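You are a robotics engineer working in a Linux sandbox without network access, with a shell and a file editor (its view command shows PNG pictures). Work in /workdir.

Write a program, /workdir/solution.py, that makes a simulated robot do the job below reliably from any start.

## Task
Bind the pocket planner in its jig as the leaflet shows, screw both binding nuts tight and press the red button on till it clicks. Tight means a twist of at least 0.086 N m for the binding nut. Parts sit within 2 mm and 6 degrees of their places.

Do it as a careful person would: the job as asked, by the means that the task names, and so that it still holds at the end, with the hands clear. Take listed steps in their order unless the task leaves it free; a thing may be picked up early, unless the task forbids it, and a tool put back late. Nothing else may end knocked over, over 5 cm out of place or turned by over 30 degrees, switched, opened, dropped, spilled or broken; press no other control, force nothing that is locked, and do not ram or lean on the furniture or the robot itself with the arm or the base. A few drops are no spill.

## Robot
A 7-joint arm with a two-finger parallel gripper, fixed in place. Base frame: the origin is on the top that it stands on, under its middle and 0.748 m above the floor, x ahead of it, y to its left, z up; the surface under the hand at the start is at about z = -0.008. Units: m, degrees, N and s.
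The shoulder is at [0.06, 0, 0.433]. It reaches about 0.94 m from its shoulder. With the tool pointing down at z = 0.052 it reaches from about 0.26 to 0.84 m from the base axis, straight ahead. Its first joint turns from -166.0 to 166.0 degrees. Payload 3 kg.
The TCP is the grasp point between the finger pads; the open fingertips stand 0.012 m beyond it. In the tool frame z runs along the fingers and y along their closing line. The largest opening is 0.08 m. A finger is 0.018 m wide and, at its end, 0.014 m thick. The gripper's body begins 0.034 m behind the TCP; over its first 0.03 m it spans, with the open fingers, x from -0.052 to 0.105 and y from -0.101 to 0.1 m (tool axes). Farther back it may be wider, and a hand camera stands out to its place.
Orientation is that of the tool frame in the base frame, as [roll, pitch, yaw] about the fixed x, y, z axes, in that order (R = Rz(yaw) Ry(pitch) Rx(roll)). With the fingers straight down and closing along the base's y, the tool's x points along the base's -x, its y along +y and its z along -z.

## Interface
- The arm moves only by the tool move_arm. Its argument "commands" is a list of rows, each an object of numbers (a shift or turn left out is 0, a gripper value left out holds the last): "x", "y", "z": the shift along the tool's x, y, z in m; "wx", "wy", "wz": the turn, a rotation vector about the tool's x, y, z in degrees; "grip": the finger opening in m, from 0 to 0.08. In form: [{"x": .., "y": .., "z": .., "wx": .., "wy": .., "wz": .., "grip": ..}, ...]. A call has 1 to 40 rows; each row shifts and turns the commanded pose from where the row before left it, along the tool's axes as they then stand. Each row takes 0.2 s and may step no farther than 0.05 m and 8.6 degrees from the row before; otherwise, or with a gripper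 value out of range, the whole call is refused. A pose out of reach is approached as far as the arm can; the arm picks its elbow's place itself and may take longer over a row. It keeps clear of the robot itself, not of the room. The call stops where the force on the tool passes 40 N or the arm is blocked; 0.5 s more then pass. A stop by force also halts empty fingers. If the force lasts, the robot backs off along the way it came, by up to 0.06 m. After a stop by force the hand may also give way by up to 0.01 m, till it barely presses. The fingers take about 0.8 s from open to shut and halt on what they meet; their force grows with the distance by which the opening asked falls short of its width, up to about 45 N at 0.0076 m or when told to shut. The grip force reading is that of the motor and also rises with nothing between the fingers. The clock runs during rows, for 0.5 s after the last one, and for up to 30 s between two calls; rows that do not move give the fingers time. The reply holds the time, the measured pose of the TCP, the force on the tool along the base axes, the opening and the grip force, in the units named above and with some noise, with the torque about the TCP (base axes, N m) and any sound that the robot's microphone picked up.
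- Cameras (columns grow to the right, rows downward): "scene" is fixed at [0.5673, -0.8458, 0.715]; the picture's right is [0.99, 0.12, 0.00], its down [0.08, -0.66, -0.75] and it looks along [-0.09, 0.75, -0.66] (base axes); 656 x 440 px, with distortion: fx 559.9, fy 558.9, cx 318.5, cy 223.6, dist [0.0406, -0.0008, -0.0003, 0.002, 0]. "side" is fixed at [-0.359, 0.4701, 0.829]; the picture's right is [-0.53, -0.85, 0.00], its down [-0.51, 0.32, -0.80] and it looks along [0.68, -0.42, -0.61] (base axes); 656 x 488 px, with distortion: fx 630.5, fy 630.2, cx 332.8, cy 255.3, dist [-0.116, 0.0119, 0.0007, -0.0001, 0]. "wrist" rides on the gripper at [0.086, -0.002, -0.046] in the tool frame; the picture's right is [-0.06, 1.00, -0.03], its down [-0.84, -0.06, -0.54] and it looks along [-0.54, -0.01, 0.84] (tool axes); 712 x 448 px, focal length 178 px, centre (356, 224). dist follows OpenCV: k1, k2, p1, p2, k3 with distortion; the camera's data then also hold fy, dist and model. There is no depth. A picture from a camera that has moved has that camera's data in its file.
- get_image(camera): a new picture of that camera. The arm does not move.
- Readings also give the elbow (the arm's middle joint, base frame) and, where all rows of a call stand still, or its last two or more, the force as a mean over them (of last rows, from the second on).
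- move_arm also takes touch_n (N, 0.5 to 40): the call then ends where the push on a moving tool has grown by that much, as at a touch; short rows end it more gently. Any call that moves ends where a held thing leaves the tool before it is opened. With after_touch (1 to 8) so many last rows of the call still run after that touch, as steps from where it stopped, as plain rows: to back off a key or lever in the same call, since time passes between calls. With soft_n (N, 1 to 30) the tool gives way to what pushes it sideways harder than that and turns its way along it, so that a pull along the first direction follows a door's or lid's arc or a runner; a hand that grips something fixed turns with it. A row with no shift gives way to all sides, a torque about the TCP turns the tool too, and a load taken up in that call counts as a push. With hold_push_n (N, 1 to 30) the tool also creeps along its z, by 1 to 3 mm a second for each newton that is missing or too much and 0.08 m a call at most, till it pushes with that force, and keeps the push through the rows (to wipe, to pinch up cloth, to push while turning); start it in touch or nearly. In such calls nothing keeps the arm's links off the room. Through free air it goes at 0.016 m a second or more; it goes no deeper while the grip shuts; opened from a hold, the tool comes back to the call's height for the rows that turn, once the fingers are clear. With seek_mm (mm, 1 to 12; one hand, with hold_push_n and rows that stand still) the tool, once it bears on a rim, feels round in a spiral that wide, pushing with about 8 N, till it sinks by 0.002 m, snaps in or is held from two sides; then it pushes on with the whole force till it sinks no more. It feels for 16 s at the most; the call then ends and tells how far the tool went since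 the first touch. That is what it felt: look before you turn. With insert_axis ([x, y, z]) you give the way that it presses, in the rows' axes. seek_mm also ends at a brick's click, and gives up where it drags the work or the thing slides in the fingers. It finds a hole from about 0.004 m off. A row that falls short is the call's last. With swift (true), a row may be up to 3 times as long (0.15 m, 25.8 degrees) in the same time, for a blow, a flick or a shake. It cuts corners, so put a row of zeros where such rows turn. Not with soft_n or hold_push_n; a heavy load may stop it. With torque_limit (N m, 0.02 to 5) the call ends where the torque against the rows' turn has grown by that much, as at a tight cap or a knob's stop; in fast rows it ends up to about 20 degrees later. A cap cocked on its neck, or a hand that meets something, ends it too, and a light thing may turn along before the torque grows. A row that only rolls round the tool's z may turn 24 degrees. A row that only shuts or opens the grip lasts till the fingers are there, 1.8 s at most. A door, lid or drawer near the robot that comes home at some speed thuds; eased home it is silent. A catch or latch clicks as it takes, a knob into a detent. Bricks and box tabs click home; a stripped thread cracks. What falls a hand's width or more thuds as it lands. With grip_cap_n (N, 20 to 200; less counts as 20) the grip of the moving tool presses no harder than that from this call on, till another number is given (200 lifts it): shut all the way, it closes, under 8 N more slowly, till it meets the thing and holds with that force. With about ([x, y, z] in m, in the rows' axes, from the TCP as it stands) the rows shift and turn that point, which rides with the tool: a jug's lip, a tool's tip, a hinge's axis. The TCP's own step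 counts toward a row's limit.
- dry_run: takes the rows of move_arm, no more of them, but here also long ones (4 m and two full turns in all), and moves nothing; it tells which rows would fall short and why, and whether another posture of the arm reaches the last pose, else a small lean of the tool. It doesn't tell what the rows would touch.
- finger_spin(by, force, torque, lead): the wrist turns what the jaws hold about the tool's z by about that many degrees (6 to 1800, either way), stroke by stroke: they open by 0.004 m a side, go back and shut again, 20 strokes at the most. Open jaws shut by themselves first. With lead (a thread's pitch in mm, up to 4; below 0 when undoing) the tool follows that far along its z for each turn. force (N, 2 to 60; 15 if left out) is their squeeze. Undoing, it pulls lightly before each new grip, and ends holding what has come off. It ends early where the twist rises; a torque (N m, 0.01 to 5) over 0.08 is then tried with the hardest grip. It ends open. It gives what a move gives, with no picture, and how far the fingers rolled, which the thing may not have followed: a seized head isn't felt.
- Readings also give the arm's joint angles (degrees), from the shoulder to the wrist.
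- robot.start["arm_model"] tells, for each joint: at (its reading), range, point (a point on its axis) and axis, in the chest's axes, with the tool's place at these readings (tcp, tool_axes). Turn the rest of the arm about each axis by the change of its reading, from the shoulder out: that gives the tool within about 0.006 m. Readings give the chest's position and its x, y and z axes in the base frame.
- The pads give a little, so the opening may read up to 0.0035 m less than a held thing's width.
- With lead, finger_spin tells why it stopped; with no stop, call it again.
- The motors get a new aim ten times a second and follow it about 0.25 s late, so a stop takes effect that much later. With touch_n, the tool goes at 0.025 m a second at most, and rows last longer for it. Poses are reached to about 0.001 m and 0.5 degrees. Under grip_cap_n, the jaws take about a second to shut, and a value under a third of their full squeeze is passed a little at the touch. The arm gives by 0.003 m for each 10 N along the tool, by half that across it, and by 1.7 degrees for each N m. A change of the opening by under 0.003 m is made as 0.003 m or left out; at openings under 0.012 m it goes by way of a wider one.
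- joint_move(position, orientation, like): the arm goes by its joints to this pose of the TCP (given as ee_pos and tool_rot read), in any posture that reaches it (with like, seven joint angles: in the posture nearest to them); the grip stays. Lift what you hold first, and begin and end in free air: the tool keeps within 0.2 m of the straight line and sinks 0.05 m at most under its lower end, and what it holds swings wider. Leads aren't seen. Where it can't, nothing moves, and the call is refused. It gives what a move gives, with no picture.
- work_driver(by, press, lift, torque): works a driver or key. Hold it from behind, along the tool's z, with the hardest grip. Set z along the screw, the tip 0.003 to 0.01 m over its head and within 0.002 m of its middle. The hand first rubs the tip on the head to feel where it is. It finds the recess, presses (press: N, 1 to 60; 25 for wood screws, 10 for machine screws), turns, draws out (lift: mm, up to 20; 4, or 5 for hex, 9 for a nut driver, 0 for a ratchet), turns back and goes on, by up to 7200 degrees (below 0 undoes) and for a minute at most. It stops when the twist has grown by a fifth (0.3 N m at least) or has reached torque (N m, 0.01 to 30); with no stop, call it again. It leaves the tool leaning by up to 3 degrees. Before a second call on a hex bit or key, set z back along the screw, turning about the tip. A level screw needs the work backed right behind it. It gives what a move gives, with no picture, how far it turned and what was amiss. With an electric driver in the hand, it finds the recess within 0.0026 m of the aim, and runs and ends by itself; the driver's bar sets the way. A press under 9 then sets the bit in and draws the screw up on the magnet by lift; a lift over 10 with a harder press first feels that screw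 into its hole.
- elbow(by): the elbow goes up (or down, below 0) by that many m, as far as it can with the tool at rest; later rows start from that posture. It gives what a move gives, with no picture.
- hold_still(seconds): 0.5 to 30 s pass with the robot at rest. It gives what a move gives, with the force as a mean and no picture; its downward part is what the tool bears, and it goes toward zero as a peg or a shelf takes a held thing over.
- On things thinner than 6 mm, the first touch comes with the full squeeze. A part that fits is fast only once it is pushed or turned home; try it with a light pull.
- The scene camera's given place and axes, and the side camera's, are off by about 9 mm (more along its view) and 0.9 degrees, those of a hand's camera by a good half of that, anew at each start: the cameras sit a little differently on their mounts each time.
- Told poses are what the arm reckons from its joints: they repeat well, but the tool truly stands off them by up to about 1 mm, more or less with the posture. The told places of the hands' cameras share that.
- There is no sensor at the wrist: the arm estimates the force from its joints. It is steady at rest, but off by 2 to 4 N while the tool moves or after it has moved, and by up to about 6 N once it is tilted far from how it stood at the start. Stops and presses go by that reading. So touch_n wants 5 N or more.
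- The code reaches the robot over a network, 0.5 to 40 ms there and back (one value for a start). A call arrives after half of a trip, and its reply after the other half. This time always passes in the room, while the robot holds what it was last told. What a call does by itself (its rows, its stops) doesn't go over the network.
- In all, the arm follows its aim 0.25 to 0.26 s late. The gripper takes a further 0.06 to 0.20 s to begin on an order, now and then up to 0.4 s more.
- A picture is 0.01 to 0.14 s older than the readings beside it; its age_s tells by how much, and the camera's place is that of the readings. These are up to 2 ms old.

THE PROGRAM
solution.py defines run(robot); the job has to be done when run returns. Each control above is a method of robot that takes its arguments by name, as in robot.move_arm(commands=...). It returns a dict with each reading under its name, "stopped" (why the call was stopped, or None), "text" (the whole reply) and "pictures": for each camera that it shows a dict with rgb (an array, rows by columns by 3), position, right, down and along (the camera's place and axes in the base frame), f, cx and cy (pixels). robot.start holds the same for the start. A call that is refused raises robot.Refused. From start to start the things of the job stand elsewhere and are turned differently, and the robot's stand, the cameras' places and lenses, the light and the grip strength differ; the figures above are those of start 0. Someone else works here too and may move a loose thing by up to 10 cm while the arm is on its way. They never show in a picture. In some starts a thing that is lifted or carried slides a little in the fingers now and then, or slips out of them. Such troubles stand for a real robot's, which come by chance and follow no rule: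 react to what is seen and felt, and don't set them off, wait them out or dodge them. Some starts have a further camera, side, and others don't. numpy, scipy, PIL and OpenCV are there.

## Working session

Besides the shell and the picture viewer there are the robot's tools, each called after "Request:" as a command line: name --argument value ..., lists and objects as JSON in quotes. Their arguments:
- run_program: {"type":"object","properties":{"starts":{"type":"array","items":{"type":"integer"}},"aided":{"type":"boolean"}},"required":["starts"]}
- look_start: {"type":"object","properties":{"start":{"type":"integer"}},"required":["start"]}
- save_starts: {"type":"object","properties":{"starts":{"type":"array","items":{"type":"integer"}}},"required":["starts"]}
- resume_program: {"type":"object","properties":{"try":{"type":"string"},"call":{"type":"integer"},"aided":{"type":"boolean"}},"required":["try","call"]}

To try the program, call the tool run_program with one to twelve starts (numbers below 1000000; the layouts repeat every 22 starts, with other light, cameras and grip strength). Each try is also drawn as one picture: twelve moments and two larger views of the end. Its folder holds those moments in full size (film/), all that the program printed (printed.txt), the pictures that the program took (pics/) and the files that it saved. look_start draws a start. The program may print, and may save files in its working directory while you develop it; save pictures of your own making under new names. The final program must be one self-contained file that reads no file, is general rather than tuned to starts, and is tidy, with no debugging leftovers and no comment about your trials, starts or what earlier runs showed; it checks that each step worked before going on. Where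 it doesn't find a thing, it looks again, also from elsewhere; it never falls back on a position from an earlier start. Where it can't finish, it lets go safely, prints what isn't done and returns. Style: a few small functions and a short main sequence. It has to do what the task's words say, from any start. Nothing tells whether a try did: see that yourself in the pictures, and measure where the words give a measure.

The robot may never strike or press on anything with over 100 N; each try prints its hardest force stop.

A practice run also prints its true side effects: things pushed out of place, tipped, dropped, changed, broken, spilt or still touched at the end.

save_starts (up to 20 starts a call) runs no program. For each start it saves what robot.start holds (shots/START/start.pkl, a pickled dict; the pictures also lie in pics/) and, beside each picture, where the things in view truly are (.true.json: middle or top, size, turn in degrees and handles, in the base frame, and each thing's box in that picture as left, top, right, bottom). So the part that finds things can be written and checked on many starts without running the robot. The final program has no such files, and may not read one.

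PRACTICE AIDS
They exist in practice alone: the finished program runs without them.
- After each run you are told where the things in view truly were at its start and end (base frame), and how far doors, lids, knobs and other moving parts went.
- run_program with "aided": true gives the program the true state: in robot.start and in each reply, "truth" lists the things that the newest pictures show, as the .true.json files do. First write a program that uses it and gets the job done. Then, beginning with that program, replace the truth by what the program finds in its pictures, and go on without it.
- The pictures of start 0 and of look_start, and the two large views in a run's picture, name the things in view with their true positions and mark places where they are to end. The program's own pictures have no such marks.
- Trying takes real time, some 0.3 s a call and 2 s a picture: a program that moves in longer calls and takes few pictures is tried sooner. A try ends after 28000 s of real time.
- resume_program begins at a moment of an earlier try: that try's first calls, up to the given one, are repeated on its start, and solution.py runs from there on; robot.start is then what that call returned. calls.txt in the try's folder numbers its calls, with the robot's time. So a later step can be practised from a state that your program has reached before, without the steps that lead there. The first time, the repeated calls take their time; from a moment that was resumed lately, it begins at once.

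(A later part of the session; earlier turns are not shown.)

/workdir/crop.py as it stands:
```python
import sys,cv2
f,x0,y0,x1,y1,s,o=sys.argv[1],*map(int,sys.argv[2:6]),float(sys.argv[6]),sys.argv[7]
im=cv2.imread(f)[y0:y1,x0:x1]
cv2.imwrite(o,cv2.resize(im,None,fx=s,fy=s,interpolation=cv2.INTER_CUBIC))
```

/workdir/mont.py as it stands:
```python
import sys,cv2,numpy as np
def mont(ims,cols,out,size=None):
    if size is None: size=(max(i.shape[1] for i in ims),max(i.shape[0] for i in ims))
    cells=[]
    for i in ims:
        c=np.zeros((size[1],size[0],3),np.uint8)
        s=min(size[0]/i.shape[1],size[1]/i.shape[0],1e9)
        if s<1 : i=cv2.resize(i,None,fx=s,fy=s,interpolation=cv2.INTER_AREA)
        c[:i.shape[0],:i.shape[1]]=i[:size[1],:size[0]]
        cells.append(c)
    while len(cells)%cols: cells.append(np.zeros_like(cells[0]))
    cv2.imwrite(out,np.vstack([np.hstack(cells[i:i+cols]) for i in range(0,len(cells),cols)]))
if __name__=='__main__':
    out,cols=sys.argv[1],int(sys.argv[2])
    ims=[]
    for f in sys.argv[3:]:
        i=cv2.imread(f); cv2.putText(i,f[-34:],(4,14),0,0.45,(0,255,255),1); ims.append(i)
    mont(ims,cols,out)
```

```bash
cd /workdir && ls runs runs/003_start15 runs/003_start15/pics && cut -c1-400 runs/003_start15/printed.txt | head -80; head -20 runs/003_start15/calls.txt | cut -c1-200; python3 mont.py tmp/a.png 2 $(ls runs/003_start15/pics/*wrist.png | sed -n 2,7p)
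```

```text
runs:
003_start15

runs/003_start15:
calls.txt
film
film.png
log.pkl
pics
printed.txt
solution.py

runs/003_start15/pics:
000_scene.json
000_scene.png
000_side.json
000_side.png
000_wrist.json
000_wrist.png
002_wrist.json
002_wrist.png
004_wrist.json
004_wrist.png
006_wrist.json
006_wrist.png
009_wrist.json
009_wrist.png
011_wrist.json
011_wrist.png
014_wrist.json
014_wrist.png
017_wrist.json
017_wrist.png
019_wrist.json
019_wrist.png
021_wrist.json
021_wrist.png
025_wrist.json
025_wrist.png
027_wrist.json
027_wrist.png
029_wrist.json
029_wrist.png
033_wrist.json
033_wrist.png
035_wrist.json
035_wrist.png
037_wrist.json
037_wrist.png
040_wrist.json
040_wrist.png
042_wrist.json
042_wrist.png
045_wrist.json
045_wrist.png
048_wrist.json
048_wrist.png
050_wrist.json
050_wrist.png
053_wrist.json
053_wrist.png
054_scene.json
054_scene.png
055_side.json
055_side.png
{'name': 'binding jig', 'centre': [0.535, -0.038, 0.017], 'size': [0.125, 0.167, 0.034], 'yaw': -42.0, 'tilt': 0, 'foot_top_z': [-0.001, 0.034]}
go 7 [-0.2  0.2 -0.3] [-0.23  0.2  -0.19] None [28.4, 17.7, -28.6, 132.2, -8.8, 46.4, -41.3] 1.9 []
taken dict_keys(['stopped', 'text', 'taken', 'truth', 'pictures'])
clock: 1.9
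ee_pos: [0.5348, -0.0378, 0.2167]
tool_rot: [179.7, -20.2, -131.8]
ft_force: [0.9, 0.6, 0.1]
wrist_torque: [-0.09, 0.16, 0.09]
opening: 0.08
gripper_force: 0.0
joint angles: [28.4, 17.7, -28.6, 132.2, -8.8, 46.4, -41.3]
elbow: [0.2241, 0.0441, 0.7121]
joints allow a turn about the tool's z of: [200.0, -170.0]
chest position: [-0.0001, 0.0001, 0.4331]
chest axes: [[1.0, 0.0, 0.0], [0.0, 1.0, 0.0], [0.0, 0.0, 1.0]]
go 4 [ 0.5 -0.1  0.5] [-0.   0.1  0.3] None [5.4, 30.8, -7.0, 137.5, 16.4, 12.4, -64.4] 3.3 []
go 2 [ 0.43 -0.03 -0.4 ] [-0.1  0.2  0.4] None [8.2, 39.5, -6.0, 129.7, 18.9, 11.8, -62.6] 4.2 []
go 7 [ 0.11 -0.    0.5 ] [0.1 0.  0.3] None [15.2, 37.1, -14.2, 131.2, 34.1, 15.1, -27.1] 6.2 []
go 7 [0.09 0.26 0.1 ] [0.1 0.1 0.1] None [23.6, 39.1, -22.6, 130.5, 48.5, 18.9, 10.8] 8.1 []
go 13 [-0.23 -0.21  1.  ] [-0.3  0.1 -0.1] None [-0.3, 36.4, -3.5, 137.7, 19.6, 6.6, -70.7] 11.3 []
go 2 [-0.43  0.09  0.7 ] [-0.1 -0.2  0.1] None [3.6, 25.8, -8.1, 142.2, 16.9, 12.7, -68.1] 12.2 []
go 4 [-0.52  0.22  1.2 ] [ 0.2 -0.4  0.3] None [13.9, 7.4, -11.6, 169.5, 26.9, 3.1, -42.3] 13.6 []
go 2 [-0.25  0.85  0.1 ] [-0.  -0.   0.1] None [-1.8, 24.8, 6.8, 159.2, 36.4, -4.8, -49.8] 14.7 []
go 2 [-0.08 -0.02  0.7 ] [ 0.1 -0.2  0. ] None [-23.2, 27.9, 21.4, 168.2, 34.4, -17.6, -55.2] 15.6 []
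go 2 [-0.28 -0.12  1.  ] [ 0.  -0.1  0.1] None [-5.3, 7.6, 7.7, 173.5, 38.5, -1.6, -54.0] 16.6 []
go 3 [ 0.28  0.32 -0.2 ] [ 0.2 -0.1  0.2] None [-4.2, 19.4, 27.9, 171.5, 46.5, -12.6, -41.2] 17.7 []
go 2 [0.25 0.15 0.2 ] [0.  0.  0.1] None [-3.0, 36.6, 23.0, 161.1, 42.2, -20.3, -42.4] 18.7 []
go 2 [ 0.32 -0.02  0.7 ] [ 0.  -0.1  0.2] None [-1.4, 41.3, 14.2, 171.3, 17.2, -33.0, -23.1] 19.8 []
go 2 [ 0.72 -0.42  1.  ] [ 0.1 -0.3  0. ] None [-28.7, 32.4, 49.2, 173.9, 57.2, -29.0, -56.0] 20.9 []
go 6 [ 0.38 -0.78  1.3 ] [-0.1 -0.1  0.1] None [2.4, 16.8, -13.5, 158.9, 40.5, 6.1, -68.9] 22.8 []
go 2 [0.25 0.45 0.3 ] [-0.   0.1  0.1] None [-8.6, 31.1, 0.7, 149.2, 48.2, -0.5, -74.2] 23.8 []
go 2 [0.32 0.08 1.  ] [ 0.2 -0.2  0. ] None [-33.4, 32.9, 17.2, 157.0, 46.4, -12.8, -82.5] 24.7 []
go 2 [ 0.22 -0.22  0.7 ] [ 0.  -0.1  0.1] None [-9.8, 16.9, -3.3, 162.1, 50.2, 1.4, -81.1] 25.7 []
go 2 [ 0.28 -0.48  0.3 ] [-0.1  0.1  0.1] None [1.8, 20.0, -17.0, 153.5, 37.8, 9.4, -69.6] 26.6 []
go 2 [0.15 0.05 0.6 ] [-0.  -0.   0.1] None [-6.7, 32.9, -5.1, 144.5, 44.8, 3.8, -73.7] 27.5 []
go 2 [1.02 0.08 1.2 ] [ 0.1 -0.2  0. ] None [-27.2, 32.8, 8.8, 151.7, 47.2, -6.5, -84.7] 28.5 []
go 2 [0.32 0.18 1.3 ] [ 0.  -0.1  0.1] None [-9.2, 19.1, -8.9, 157.7, 41.4, 4.5, -76.9] 29.6 []
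go 8 [ 0.18 -0.28  0.8 ] [-0.   0.2  0.1] None [7.2, 45.8, -20.8, 106.2, 27.5, 33.2, -49.2] 31.7 []
go 2 [ 0.65 -0.75  0.7 ] [0.1 0.  0.1] None [4.9, 56.6, -17.7, 95.5, 28.2, 32.3, -47.3] 32.6 []
go 2 [-0.28 -0.02  0.9 ] [ 0.1 -0.3  0.1] None [2.7, 51.0, -16.0, 109.4, 32.3, 23.7, -55.5] 33.6 []
would fall short: row 1 (row 1: the arm is stretched; short by 0.381 m and 0.0 degrees; no clear posture reaches the last pose from here)
{'stopped': None, 'text': 'every row is in reach', 'every row is in reach': '', 'truth': [{'name': 'binding jig', 'centre': [0.525, -0.097, 0.017], 'size': [0.125, 0.167, 0.034], 'yaw': -42.0, 'tilt': 0, 'foot_top_z': [-0.001, 0.034]}, {'name': 'back cover', 'centre': [0.349, -0.036, 0.038], 'size': [0.059, 0.105, 0.044], 'yaw': 126.0, 'tilt': 0, 'foot_top_z': [0.016, 0.06]}, {'name': 'page block'
1 1.9 s move_arm
2 2.0 s get_image
3 3.3 s move_arm
4 3.3 s get_image
5 4.2 s move_arm
6 4.3 s get_image
7 6.2 s move_arm
8 6.2 s get_image
9 8.1 s move_arm
10 8.2 s get_image
11 11.3 s move_arm
12 11.3 s get_image
13 12.2 s move_arm
14 13.6 s move_arm
15 13.6 s get_image
16 14.7 s move_arm
17 14.7 s get_image
18 15.6 s move_arm
19 15.6 s get_image
20 16.6 s move_arm
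```

View /workdir/tmp/a.png

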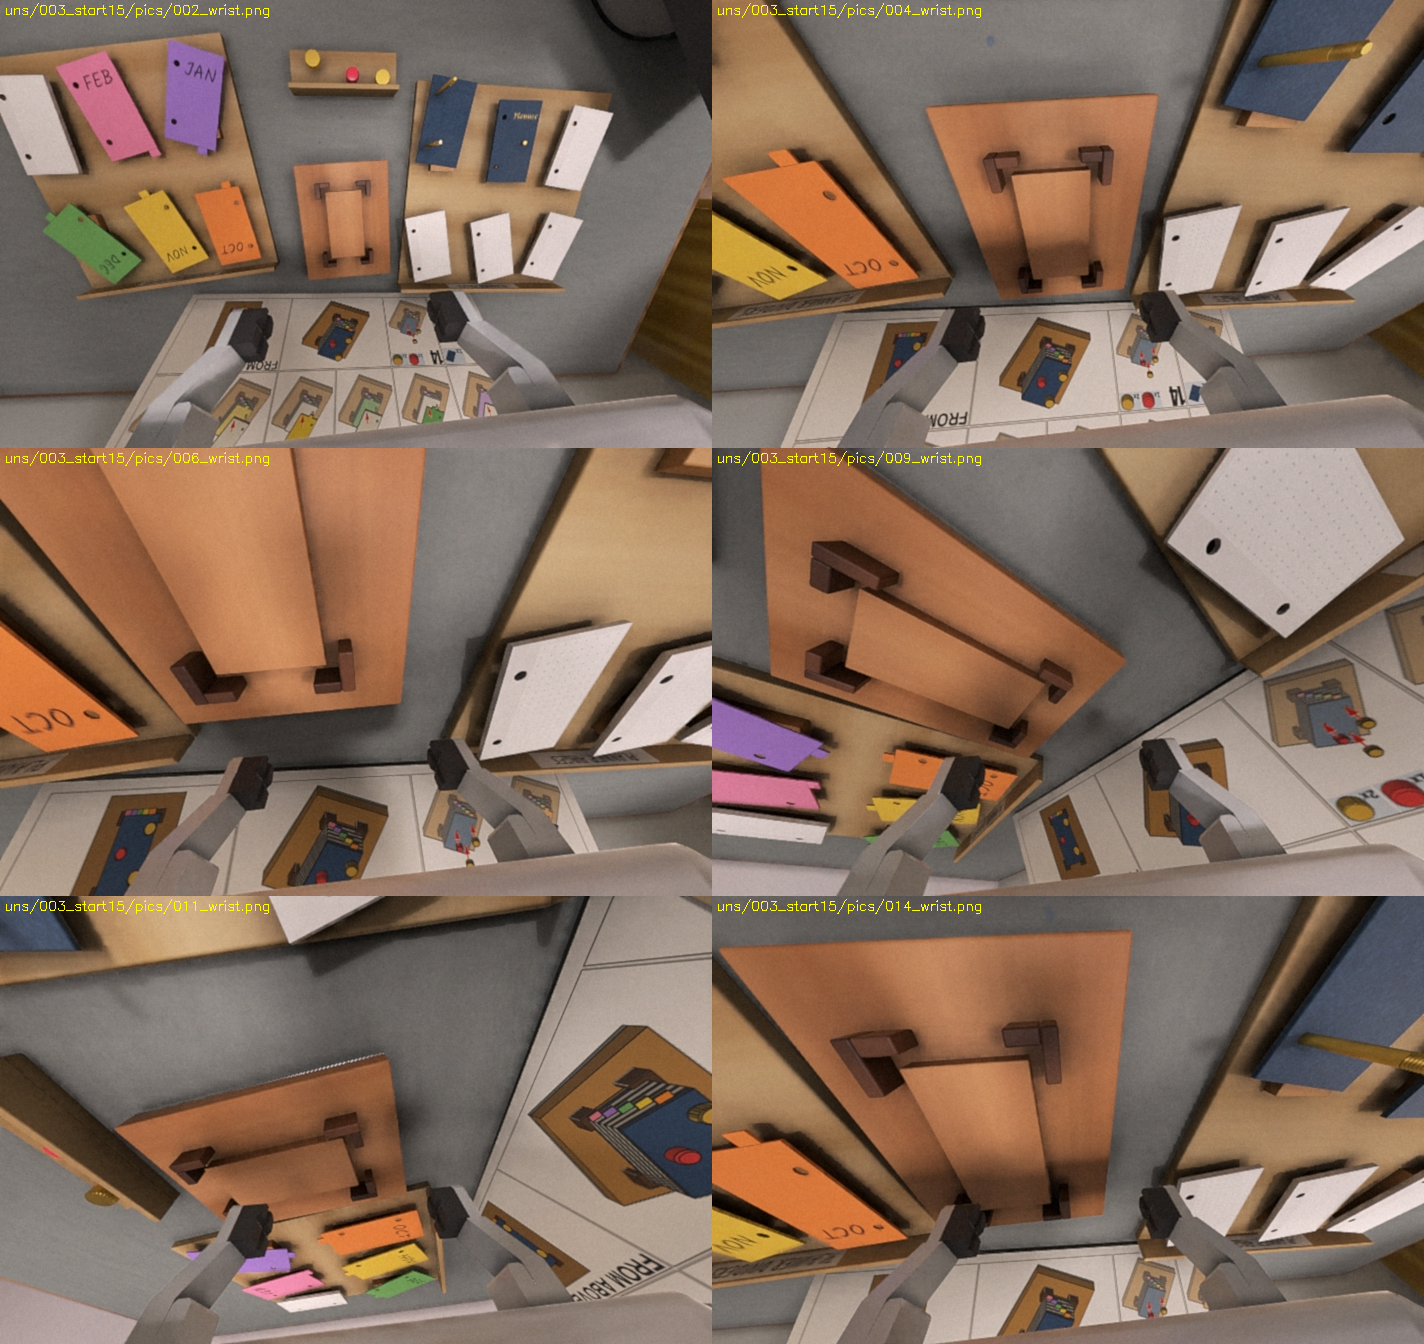

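```bash
cd /workdir && python3 mont.py tmp/a.png 2 runs/003_start15/pics/0{17,19,21,25,27,29,35,42}_wrist.png
```

```text
(no output)
```

View /workdir/tmp/a.png

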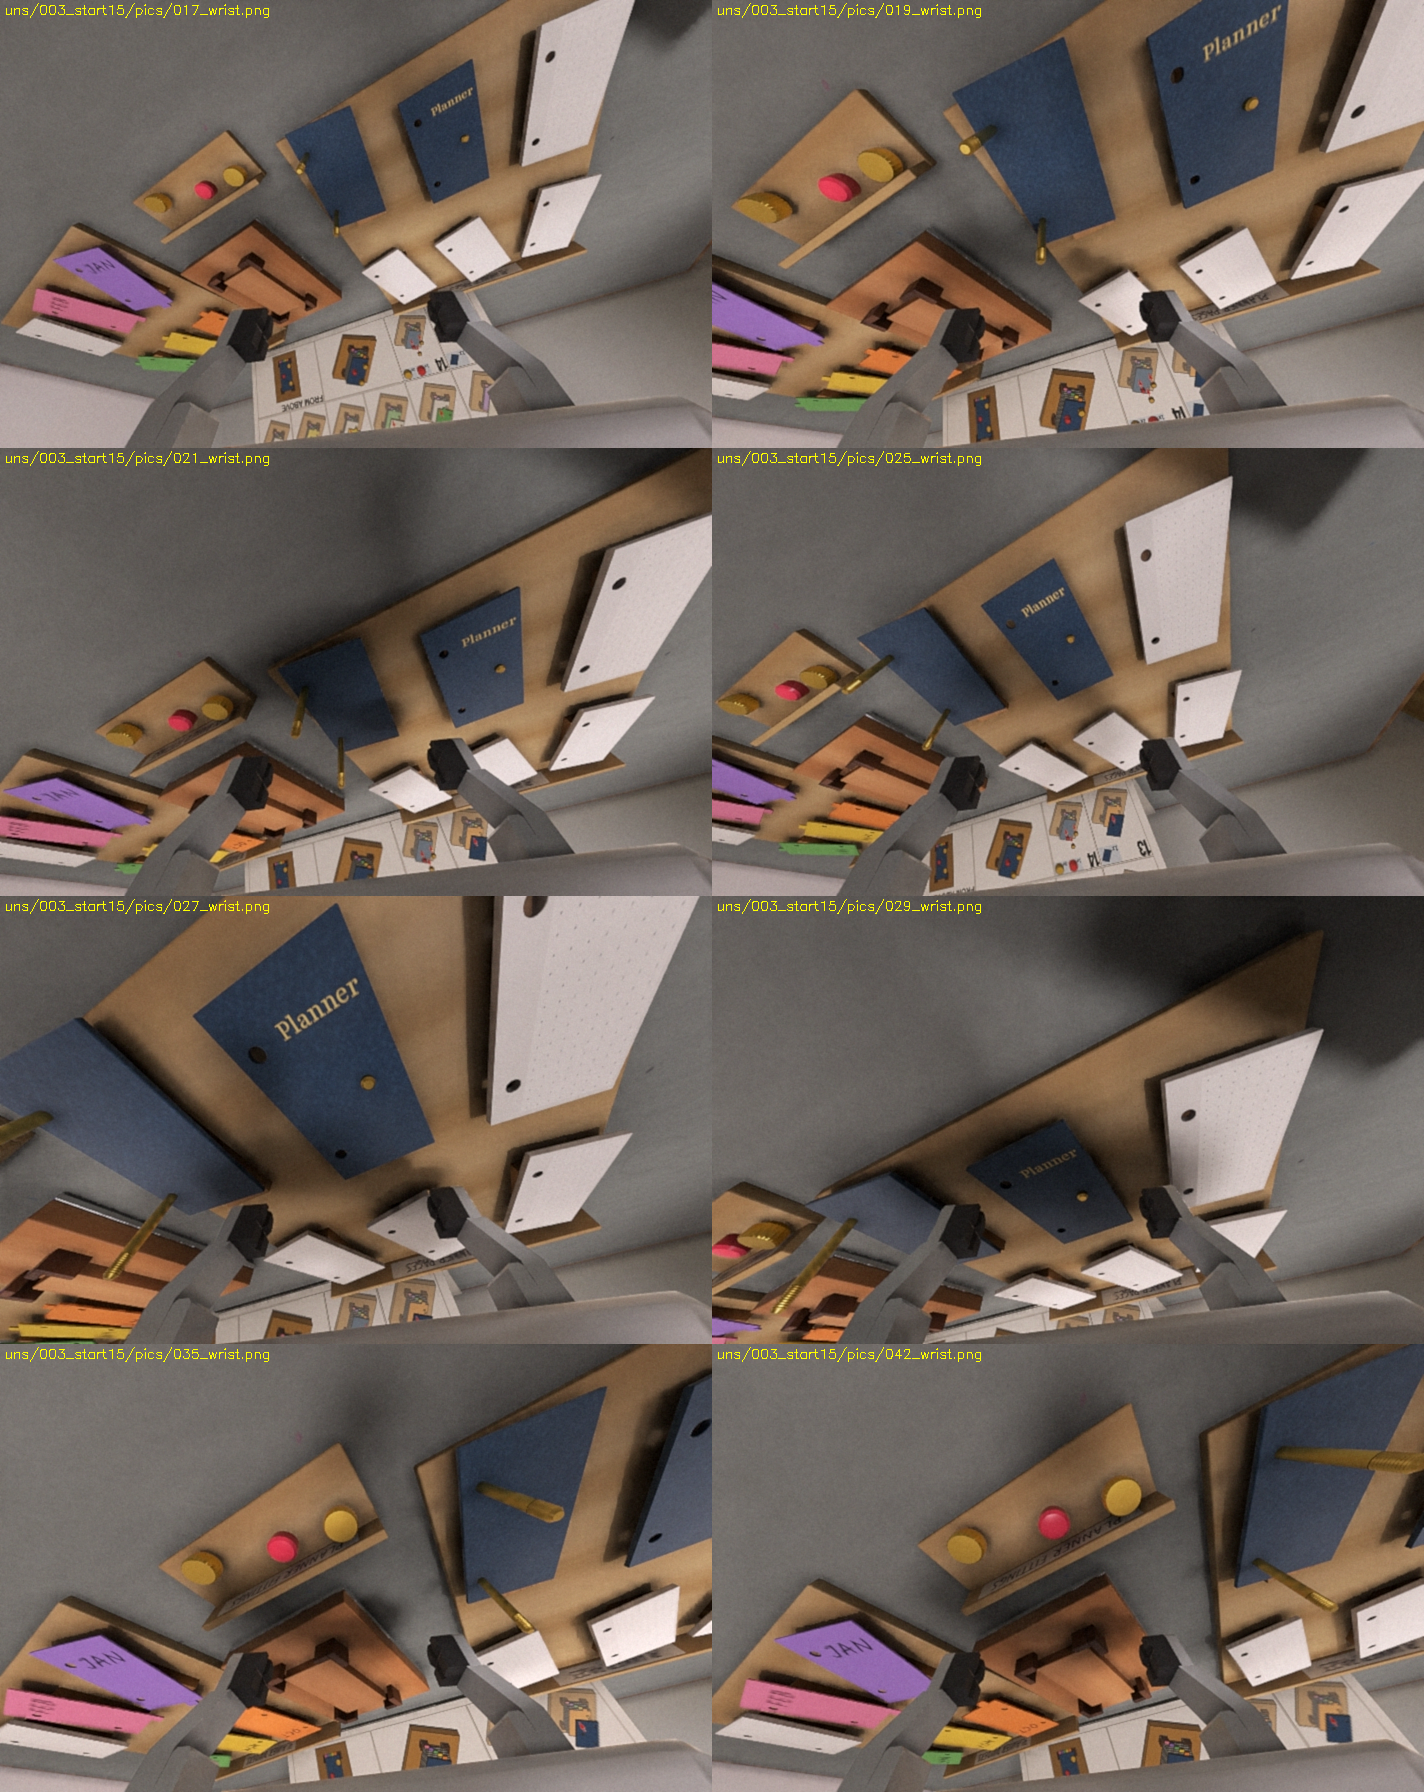

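```bash
cd /workdir && P=runs/003_start15/pics; python3 crop.py $P/035_wrist.png 150 90 600 300 3.4 tmp/a1.png; python3 crop.py $P/014_wrist.png 80 90 530 300 3.4 tmp/a2.png;  python3 crop.py $P/004_wrist.png 487 0 712 105 6.8 tmp/a3.png; python3 mont.py tmp/a.png 1 tmp/a1.png tmp/a2.png tmp/a3.png; python3 -c "
import pickle,numpy as np
from scipy.spatial.transform import Rotation as Rot
for s in range(0,32,3):
    d=pickle.load(open(f'shots/{s}/start.pkl','rb')); w=d['pictures']['wrist']
    R=Rot.from_euler('xyz',d['tool_rot'],degrees=True).as_matrix()
    print(s,np.round(R.T@(w['position']-d['ee_pos']),4),np.round(R.T@w['right'],3),np.round(R.T@w['along'],3),w['f'],w['cx'],w['cy'],w['rgb'].shape,w.get('dist'),d['pictures']['scene']['rgb'].shape,d['pictures']['scene']['f'])
"
```

```text
0 [ 0.0859 -0.0017 -0.0471] [-0.054  0.998 -0.027] [-0.54  -0.006  0.842] 178.0 356.0 224.0 (448, 712, 3) None (440, 656, 3) 559.9
3 [ 0.0917  0.0039 -0.0459] [-0.035  0.999 -0.021] [-0.538 -0.001  0.843] 198.8 356.0 224.0 (448, 712, 3) None (440, 656, 3) 489.3
6 [ 0.0872  0.006  -0.046 ] [-0.051  0.997 -0.054] [-0.501  0.021  0.865] 170.9 356.0 224.0 (448, 712, 3) None (440, 656, 3) 475.0
9 [ 0.0822 -0.0048 -0.0442] [0.043 0.999 0.004] [-0.596  0.022  0.803] 209.5 356.0 224.0 (448, 712, 3) None (440, 656, 3) 473.7
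12 [ 0.0901 -0.0029 -0.0453] [-0.012  1.    -0.001] [-0.621 -0.007  0.784] 170.7 356.0 224.0 (448, 712, 3) None (440, 656, 3) 473.9
15 [ 0.0916 -0.0002 -0.0472] [-0.034  0.996 -0.08 ] [-0.573  0.047  0.818] 196.5 356.0 224.0 (448, 712, 3) None (440, 656, 3) 541.8
18 [ 0.0915  0.0065 -0.0455] [ 0.09   0.996 -0.005] [-0.508  0.051  0.86 ] 209.2 356.0 224.0 (448, 712, 3) None (440, 656, 3) 575.5
21 [ 0.0924  0.001  -0.0467] [-0.005  0.996 -0.086] [-0.603  0.066  0.795] 201.7 356.0 224.0 (448, 712, 3) None (440, 656, 3) 461.9
24 [ 0.0868  0.0059 -0.0486] [ 0.014  0.998 -0.053] [-0.614  0.05   0.788] 173.8 356.0 224.0 (448, 712, 3) None (440, 656, 3) 499.7
27 [ 0.0851  0.0029 -0.0438] [0.018 0.996 0.081] [-0.573 -0.056  0.818] 214.4 356.0 224.0 (448, 712, 3) None (440, 656, 3) 469.5
30 [ 0.0912 -0.0024 -0.0456] [ 0.006  0.999 -0.036] [-0.612  0.033  0.79 ] 190.3 356.0 224.0 (448, 712, 3) None (440, 656, 3) 538.9
```

View /workdir/tmp/a.png

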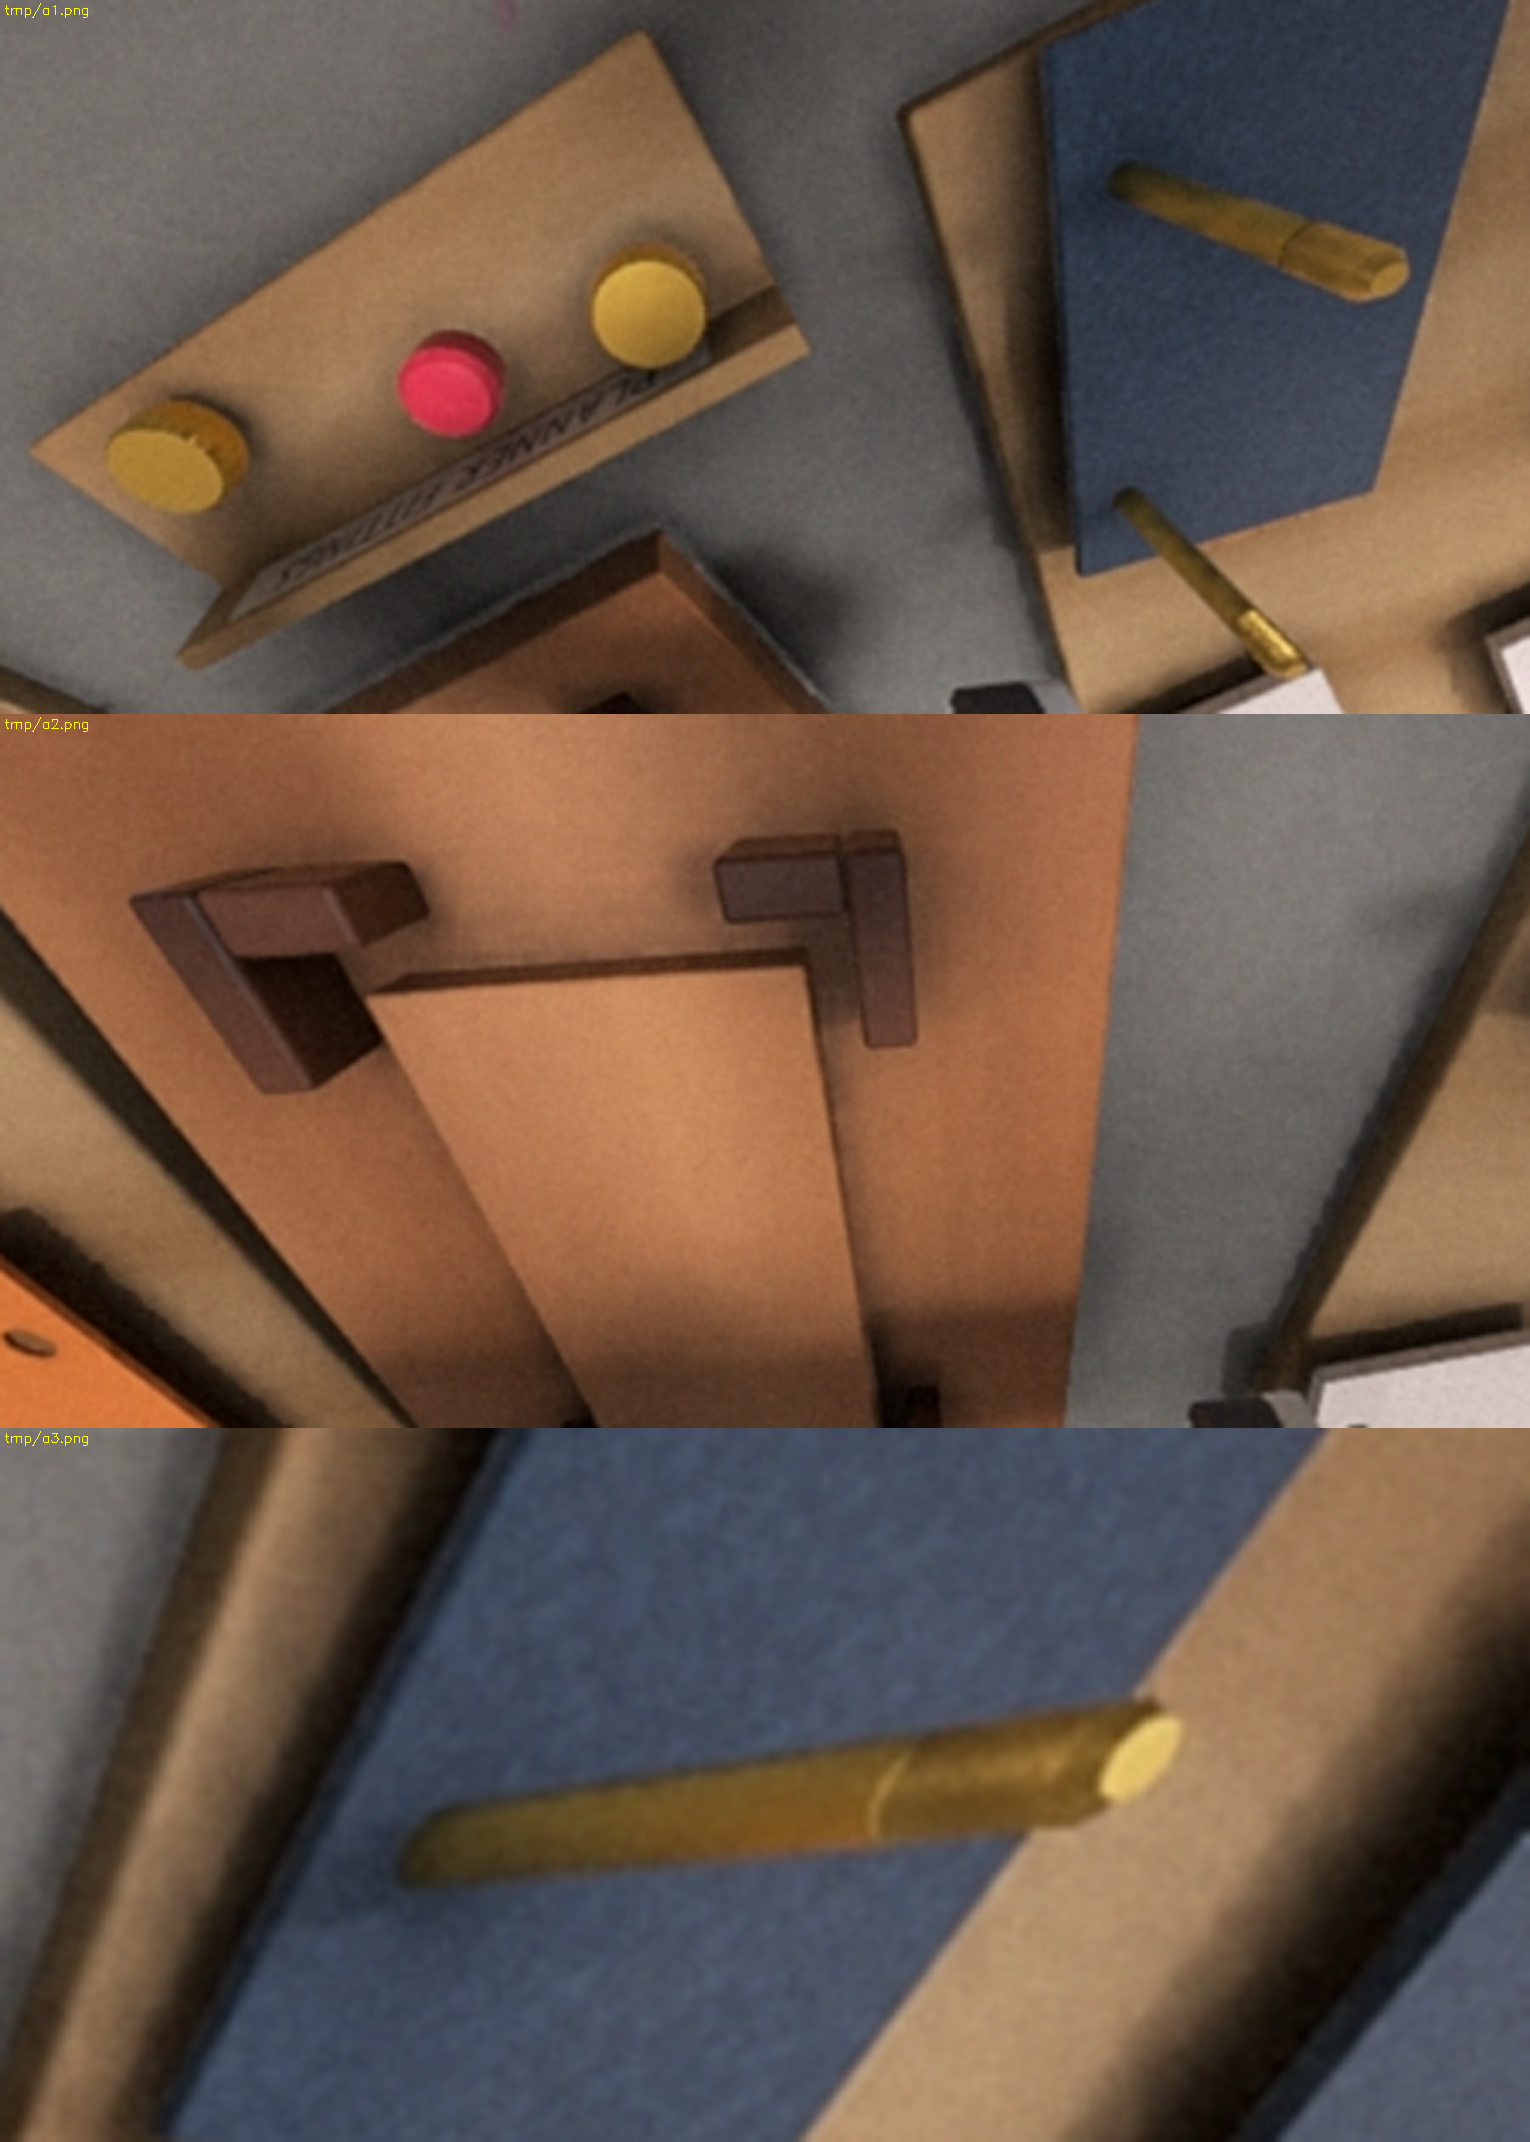

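```bash
cd /workdir && cat > vt.py <<'E'
"""offline vision tools"""
import numpy as np, cv2, pickle
from scipy.spatial.transform import Rotation as Rot
from scipy.optimize import least_squares
np.set_printoptions(suppress=True,linewidth=170,precision=4)
def H(R,p):
    T=np.eye(4);T[:3,:3]=R;T[:3,3]=p;return T
def orth(M):
    u,_,v=np.linalg.svd(M);return u@v
def camT(p): return H(orth(np.c_[p['right'],p['down'],p['along']]),p['position'])
def toolT(r): return H(Rot.from_euler('xyz',r['tool_rot'],degrees=True).as_matrix(),r['ee_pos'])
def D(x): return H(Rot.from_rotvec(x[3:6]).as_matrix(),x[:3])
class V:
    def __init__(s,p,x=np.zeros(6)):
        s.p=p;s.rgb=p['rgb'];s.f=p['f'];s.c=np.array([p['cx'],p['cy']],float);s.T0=camT(p);s.T=s.T0@D(x)
        s.K=np.array([[s.f,0,s.c[0]],[0,p.get('fy',s.f),s.c[1]],[0,0,1]]);s.dist=p.get('dist')
        if s.dist is None: s.c-=.5
    def proj(s,P):
        q=(np.asarray(P,float)-s.T[:3,3])@s.T[:3,:3]
        if s.dist is not None: return cv2.projectPoints(q.reshape(-1,3),np.zeros(3),np.zeros(3),s.K,np.array(s.dist))[0].reshape(q.shape[:-1]+(2,))
        return q[...,:2]/np.maximum(q[...,2:],1e-4)*s.f+s.c
    def ray(s,uv):
        uv=np.asarray(uv,float)
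        n=(uv-s.c)/s.f if s.dist is None else cv2.undistortPoints(uv.reshape(-1,1,2),s.K,np.array(s.dist)).reshape(uv.shape)
        d=np.concatenate([n,np.ones(n.shape[:-1]+(1,))],-1)@s.T[:3,:3].T
        return d/np.linalg.norm(d,axis=-1,keepdims=True)
    def onz(s,uv,z):
        d=s.ray(uv);return s.T[:3,3]+d*((z-s.T[2,3])/d[...,2:])
    def ortho(s,T,hx,hy,res):
        X,Y=np.meshgrid(np.arange(-hx,hx+1e-9,res),np.arange(hy,-hy-1e-9,-res))
        P=np.stack([X,Y,0*X],-1)@T[:3,:3].T+T[:3,3]
        m=s.proj(P).astype(np.float32)
        return cv2.remap(s.rgb,m[...,0],m[...,1],cv2.INTER_CUBIC),P
def tri(vs,uvs):
    A=0;b=0
    for v,u in zip(vs,uvs):
        d=v.ray(u);M=np.eye(3)-np.outer(d,d);A=A+M;b=b+M@v.T[:3,3]
    return np.linalg.solve(A,b)
def Z(p,yaw): return H(Rot.from_euler('z',yaw,degrees=True).as_matrix(),p)
def save(f,im): cv2.imwrite(f,np.ascontiguousarray(im[...,::-1]) if im.ndim==3 else im)
E
cat > ba0.py <<'E'
from vt import *
L=pickle.load(open('runs/003_start15/log.pkl','rb'))
L=[(a,b['pictures']['wrist']) for a,b in L if 'wrist' in b['pictures']]
print({k:v for k,v in L[0][1].items() if k!='rgb'})
for a,p in L[:8]:
    M=np.linalg.inv(toolT(a))@camT(p); print(M[:3,3]*1e3,Rot.from_matrix(M[:3,:3]).as_rotvec(degrees=True),p['age_s'])
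vs=[V(p) for a,p in L]
sift=cv2.SIFT_create(contrastThreshold=0.02,enable_precise_upscale=True)
F=[sift.detectAndCompute(cv2.cvtColor(v.rgb,cv2.COLOR_RGB2GRAY),None) for v in vs]
def epi(a,b,ua,ub):
    da,db=a.ray(ua),b.ray(ub);t=b.T[:3,3]-a.T[:3,3]
    na,nb=np.cross(t,da),np.cross(t,db)
    return (na*db).sum(1)/np.sqrt((na**2).sum(1)+(nb**2).sum(1))*a.f
pairs=[]
for i in range(len(vs)):
  for j in range(i):
    m=[a for a,b in cv2.BFMatcher().knnMatch(F[i][1],F[j][1],k=2) if a.distance<.7*b.distance and F[i][0][a.queryIdx].size<8]
    if len(m)<5: continue
    ua=np.array([F[i][0][a.queryIdx].pt for a in m]);ub=np.array([F[j][0][a.trainIdx].pt for a in m])
    k=(np.linalg.norm(ua-ub,axis=1)>3)&(abs(epi(vs[i],vs[j],ua,ub))<10)
    if k.sum()>4: pairs.append((i,j,ua[k],ub[k]))
print(len(pairs),sum(len(p[2]) for p in pairs))
def res(x):
    for v in vs:
        v.T=v.T0@D(x)
        if len(x)>6: v.f=v.p['f']*(1+x[6]); v.c=np.array([355.5,223.5])+x[7:9]*100
    return np.concatenate([epi(vs[i],vs[j],a,b) for i,j,a,b in pairs]+[x[:3]/.005*.2])
for n in (9,6):
    for v in vs: v.f=v.p['f'];v.c=np.array([355.5,223.5])
    r=least_squares(res,np.zeros(n),loss='cauchy',f_scale=.3,x_scale=.01)
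    print(r.x[:3]*1e3,np.degrees(r.x[3:6]),r.x[6:],np.median(abs(r.fun)))
np.save('tmp/x15.npy',r.x)
E
python3 ba0.py
```

```text
{'position': array([ 0.4888, -0.0902,  0.2923]), 'right': array([-0.7007,  0.71  ,  0.0705]), 'down': array([0.7014, 0.6674, 0.2504]), 'along': array([ 0.1307,  0.2249, -0.9656]), 'f': 196.5, 'cx': 356.0, 'cy': 224.0, 'age_s': 0.023}
[ 91.5395  -0.389  -46.8774] [-30.6567 -24.3595  90.2258] 0.023
[ 91.6391  -0.5667 -46.8401] [-30.6345 -24.3846  90.1718] 0.045
[ 91.2904  -0.5225 -46.9826] [-30.7134 -24.3858  90.1118] 0.042
[ 91.6546  -0.5602 -46.6991] [-30.6596 -24.4626  90.161 ] 0.022
[ 91.805  -0.533 -46.939] [-30.7344 -24.4691  90.0982] 0.036
[ 91.6198  -0.6045 -46.744 ] [-30.6299 -24.3766  90.1611] 0.041
[ 91.417   -0.4861 -46.7379] [-30.7014 -24.3814  90.101 ] 0.02
[ 91.705  -0.54  -46.9  ] [-30.6297 -24.3912  90.1308] 0.034
182 4545
[1.9664 1.2623 0.8518] [ 0.343  -0.4501  0.1404] [-0.0024 -0.0005 -0.0029] 0.2539592582855277
[2.0358 1.1252 0.6529] [ 0.2457 -0.4387  0.1442] [] 0.2551169181051004
```

View /workdir/runs/003_start15/film.png

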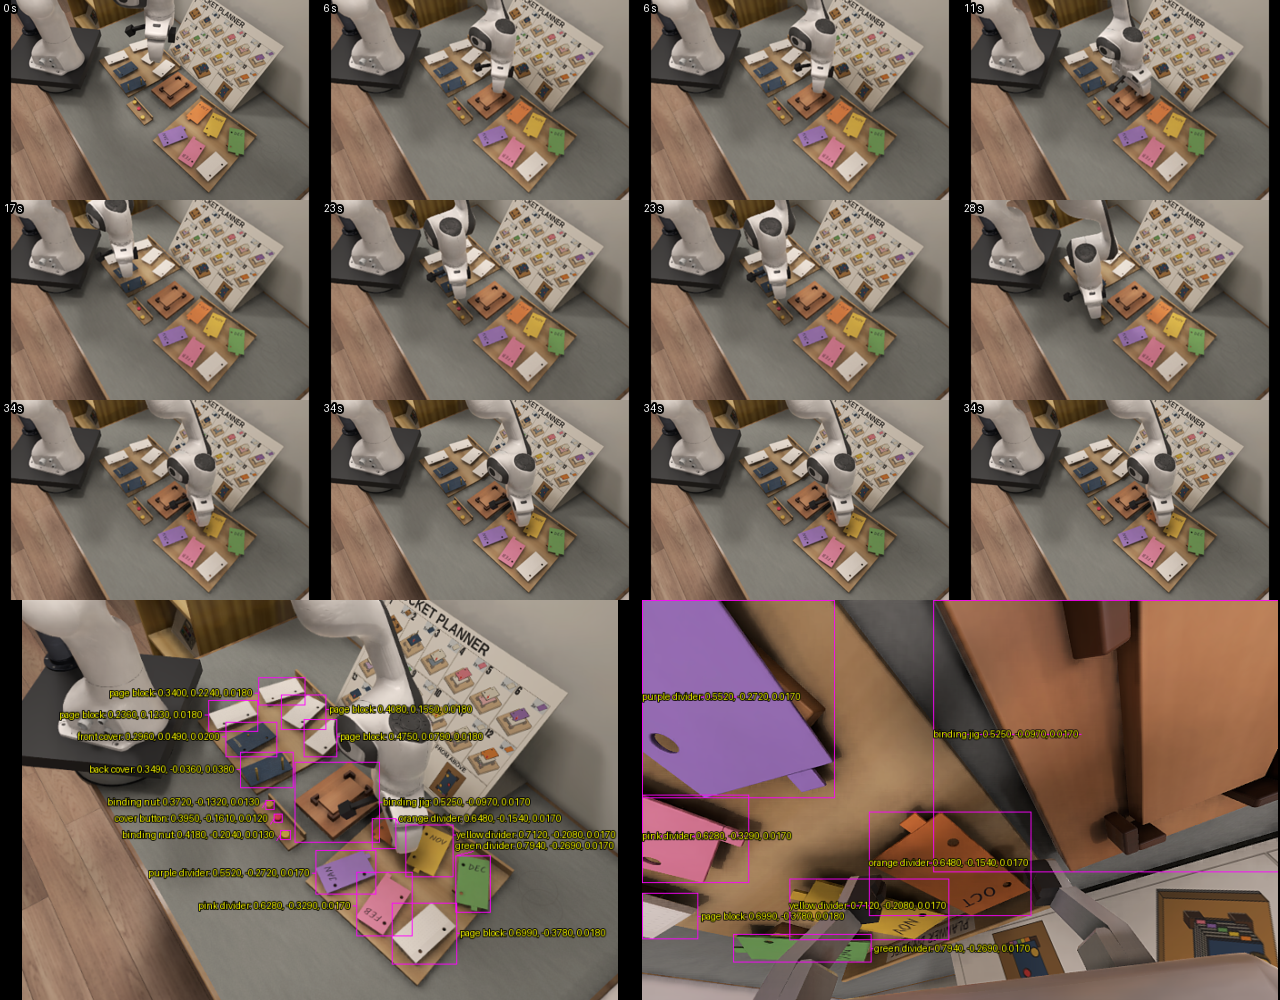

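```bash
cd /workdir && cat > o1.py <<'E'
from vt import *
from mont import mont
L=pickle.load(open('runs/003_start15/log.pkl','rb'))
x=np.load('tmp/x15.npy')
vs=[V(b['pictures']['wrist'],x) for a,b in L if 'wrist' in b['pictures']]
s=1.046
def grid(v,T,hx,hy,res=.00025):
    im,_=v.ortho(T,hx*s,hy*s,res*s); im=im[...,::-1].copy()
    for a in np.arange(-.1,.1,.01):
        u=int(round((a+hx)/res)); w=int(round((hy-a)/res))
        for b in np.arange(-.1,.1,.01):
            cv2.circle(im,(u,int(round((hy-b)/res))),1,(0,255,0),-1)
        cv2.putText(im,'%d'%round(a*1e3),(u-8,12),0,.35,(0,255,255)); cv2.putText(im,'%d'%round(a*1e3),(0,w+4),0,.35,(0,255,255))
    return im
ims=[grid(vs[10],Z([.296,.049,.0192],134),.04,.06),grid(vs[13],Z([.349,-.036,.0192],126),.04,.06),grid(vs[9],Z([.236,.123,.0205],126),.04,.06),grid(vs[19],Z([.648,-.154,.0177],-36),.04,.06)]
a=np.hstack(ims)
ims=[grid(vs[1],Z([.535,-.038,z],-42),.07,.09,.00033) for z in (.014,.026,.034)]
b=np.hstack(ims)
mont([a,b],1,'tmp/a.png')
E
python3 o1.py
```

```text
(no output)
```

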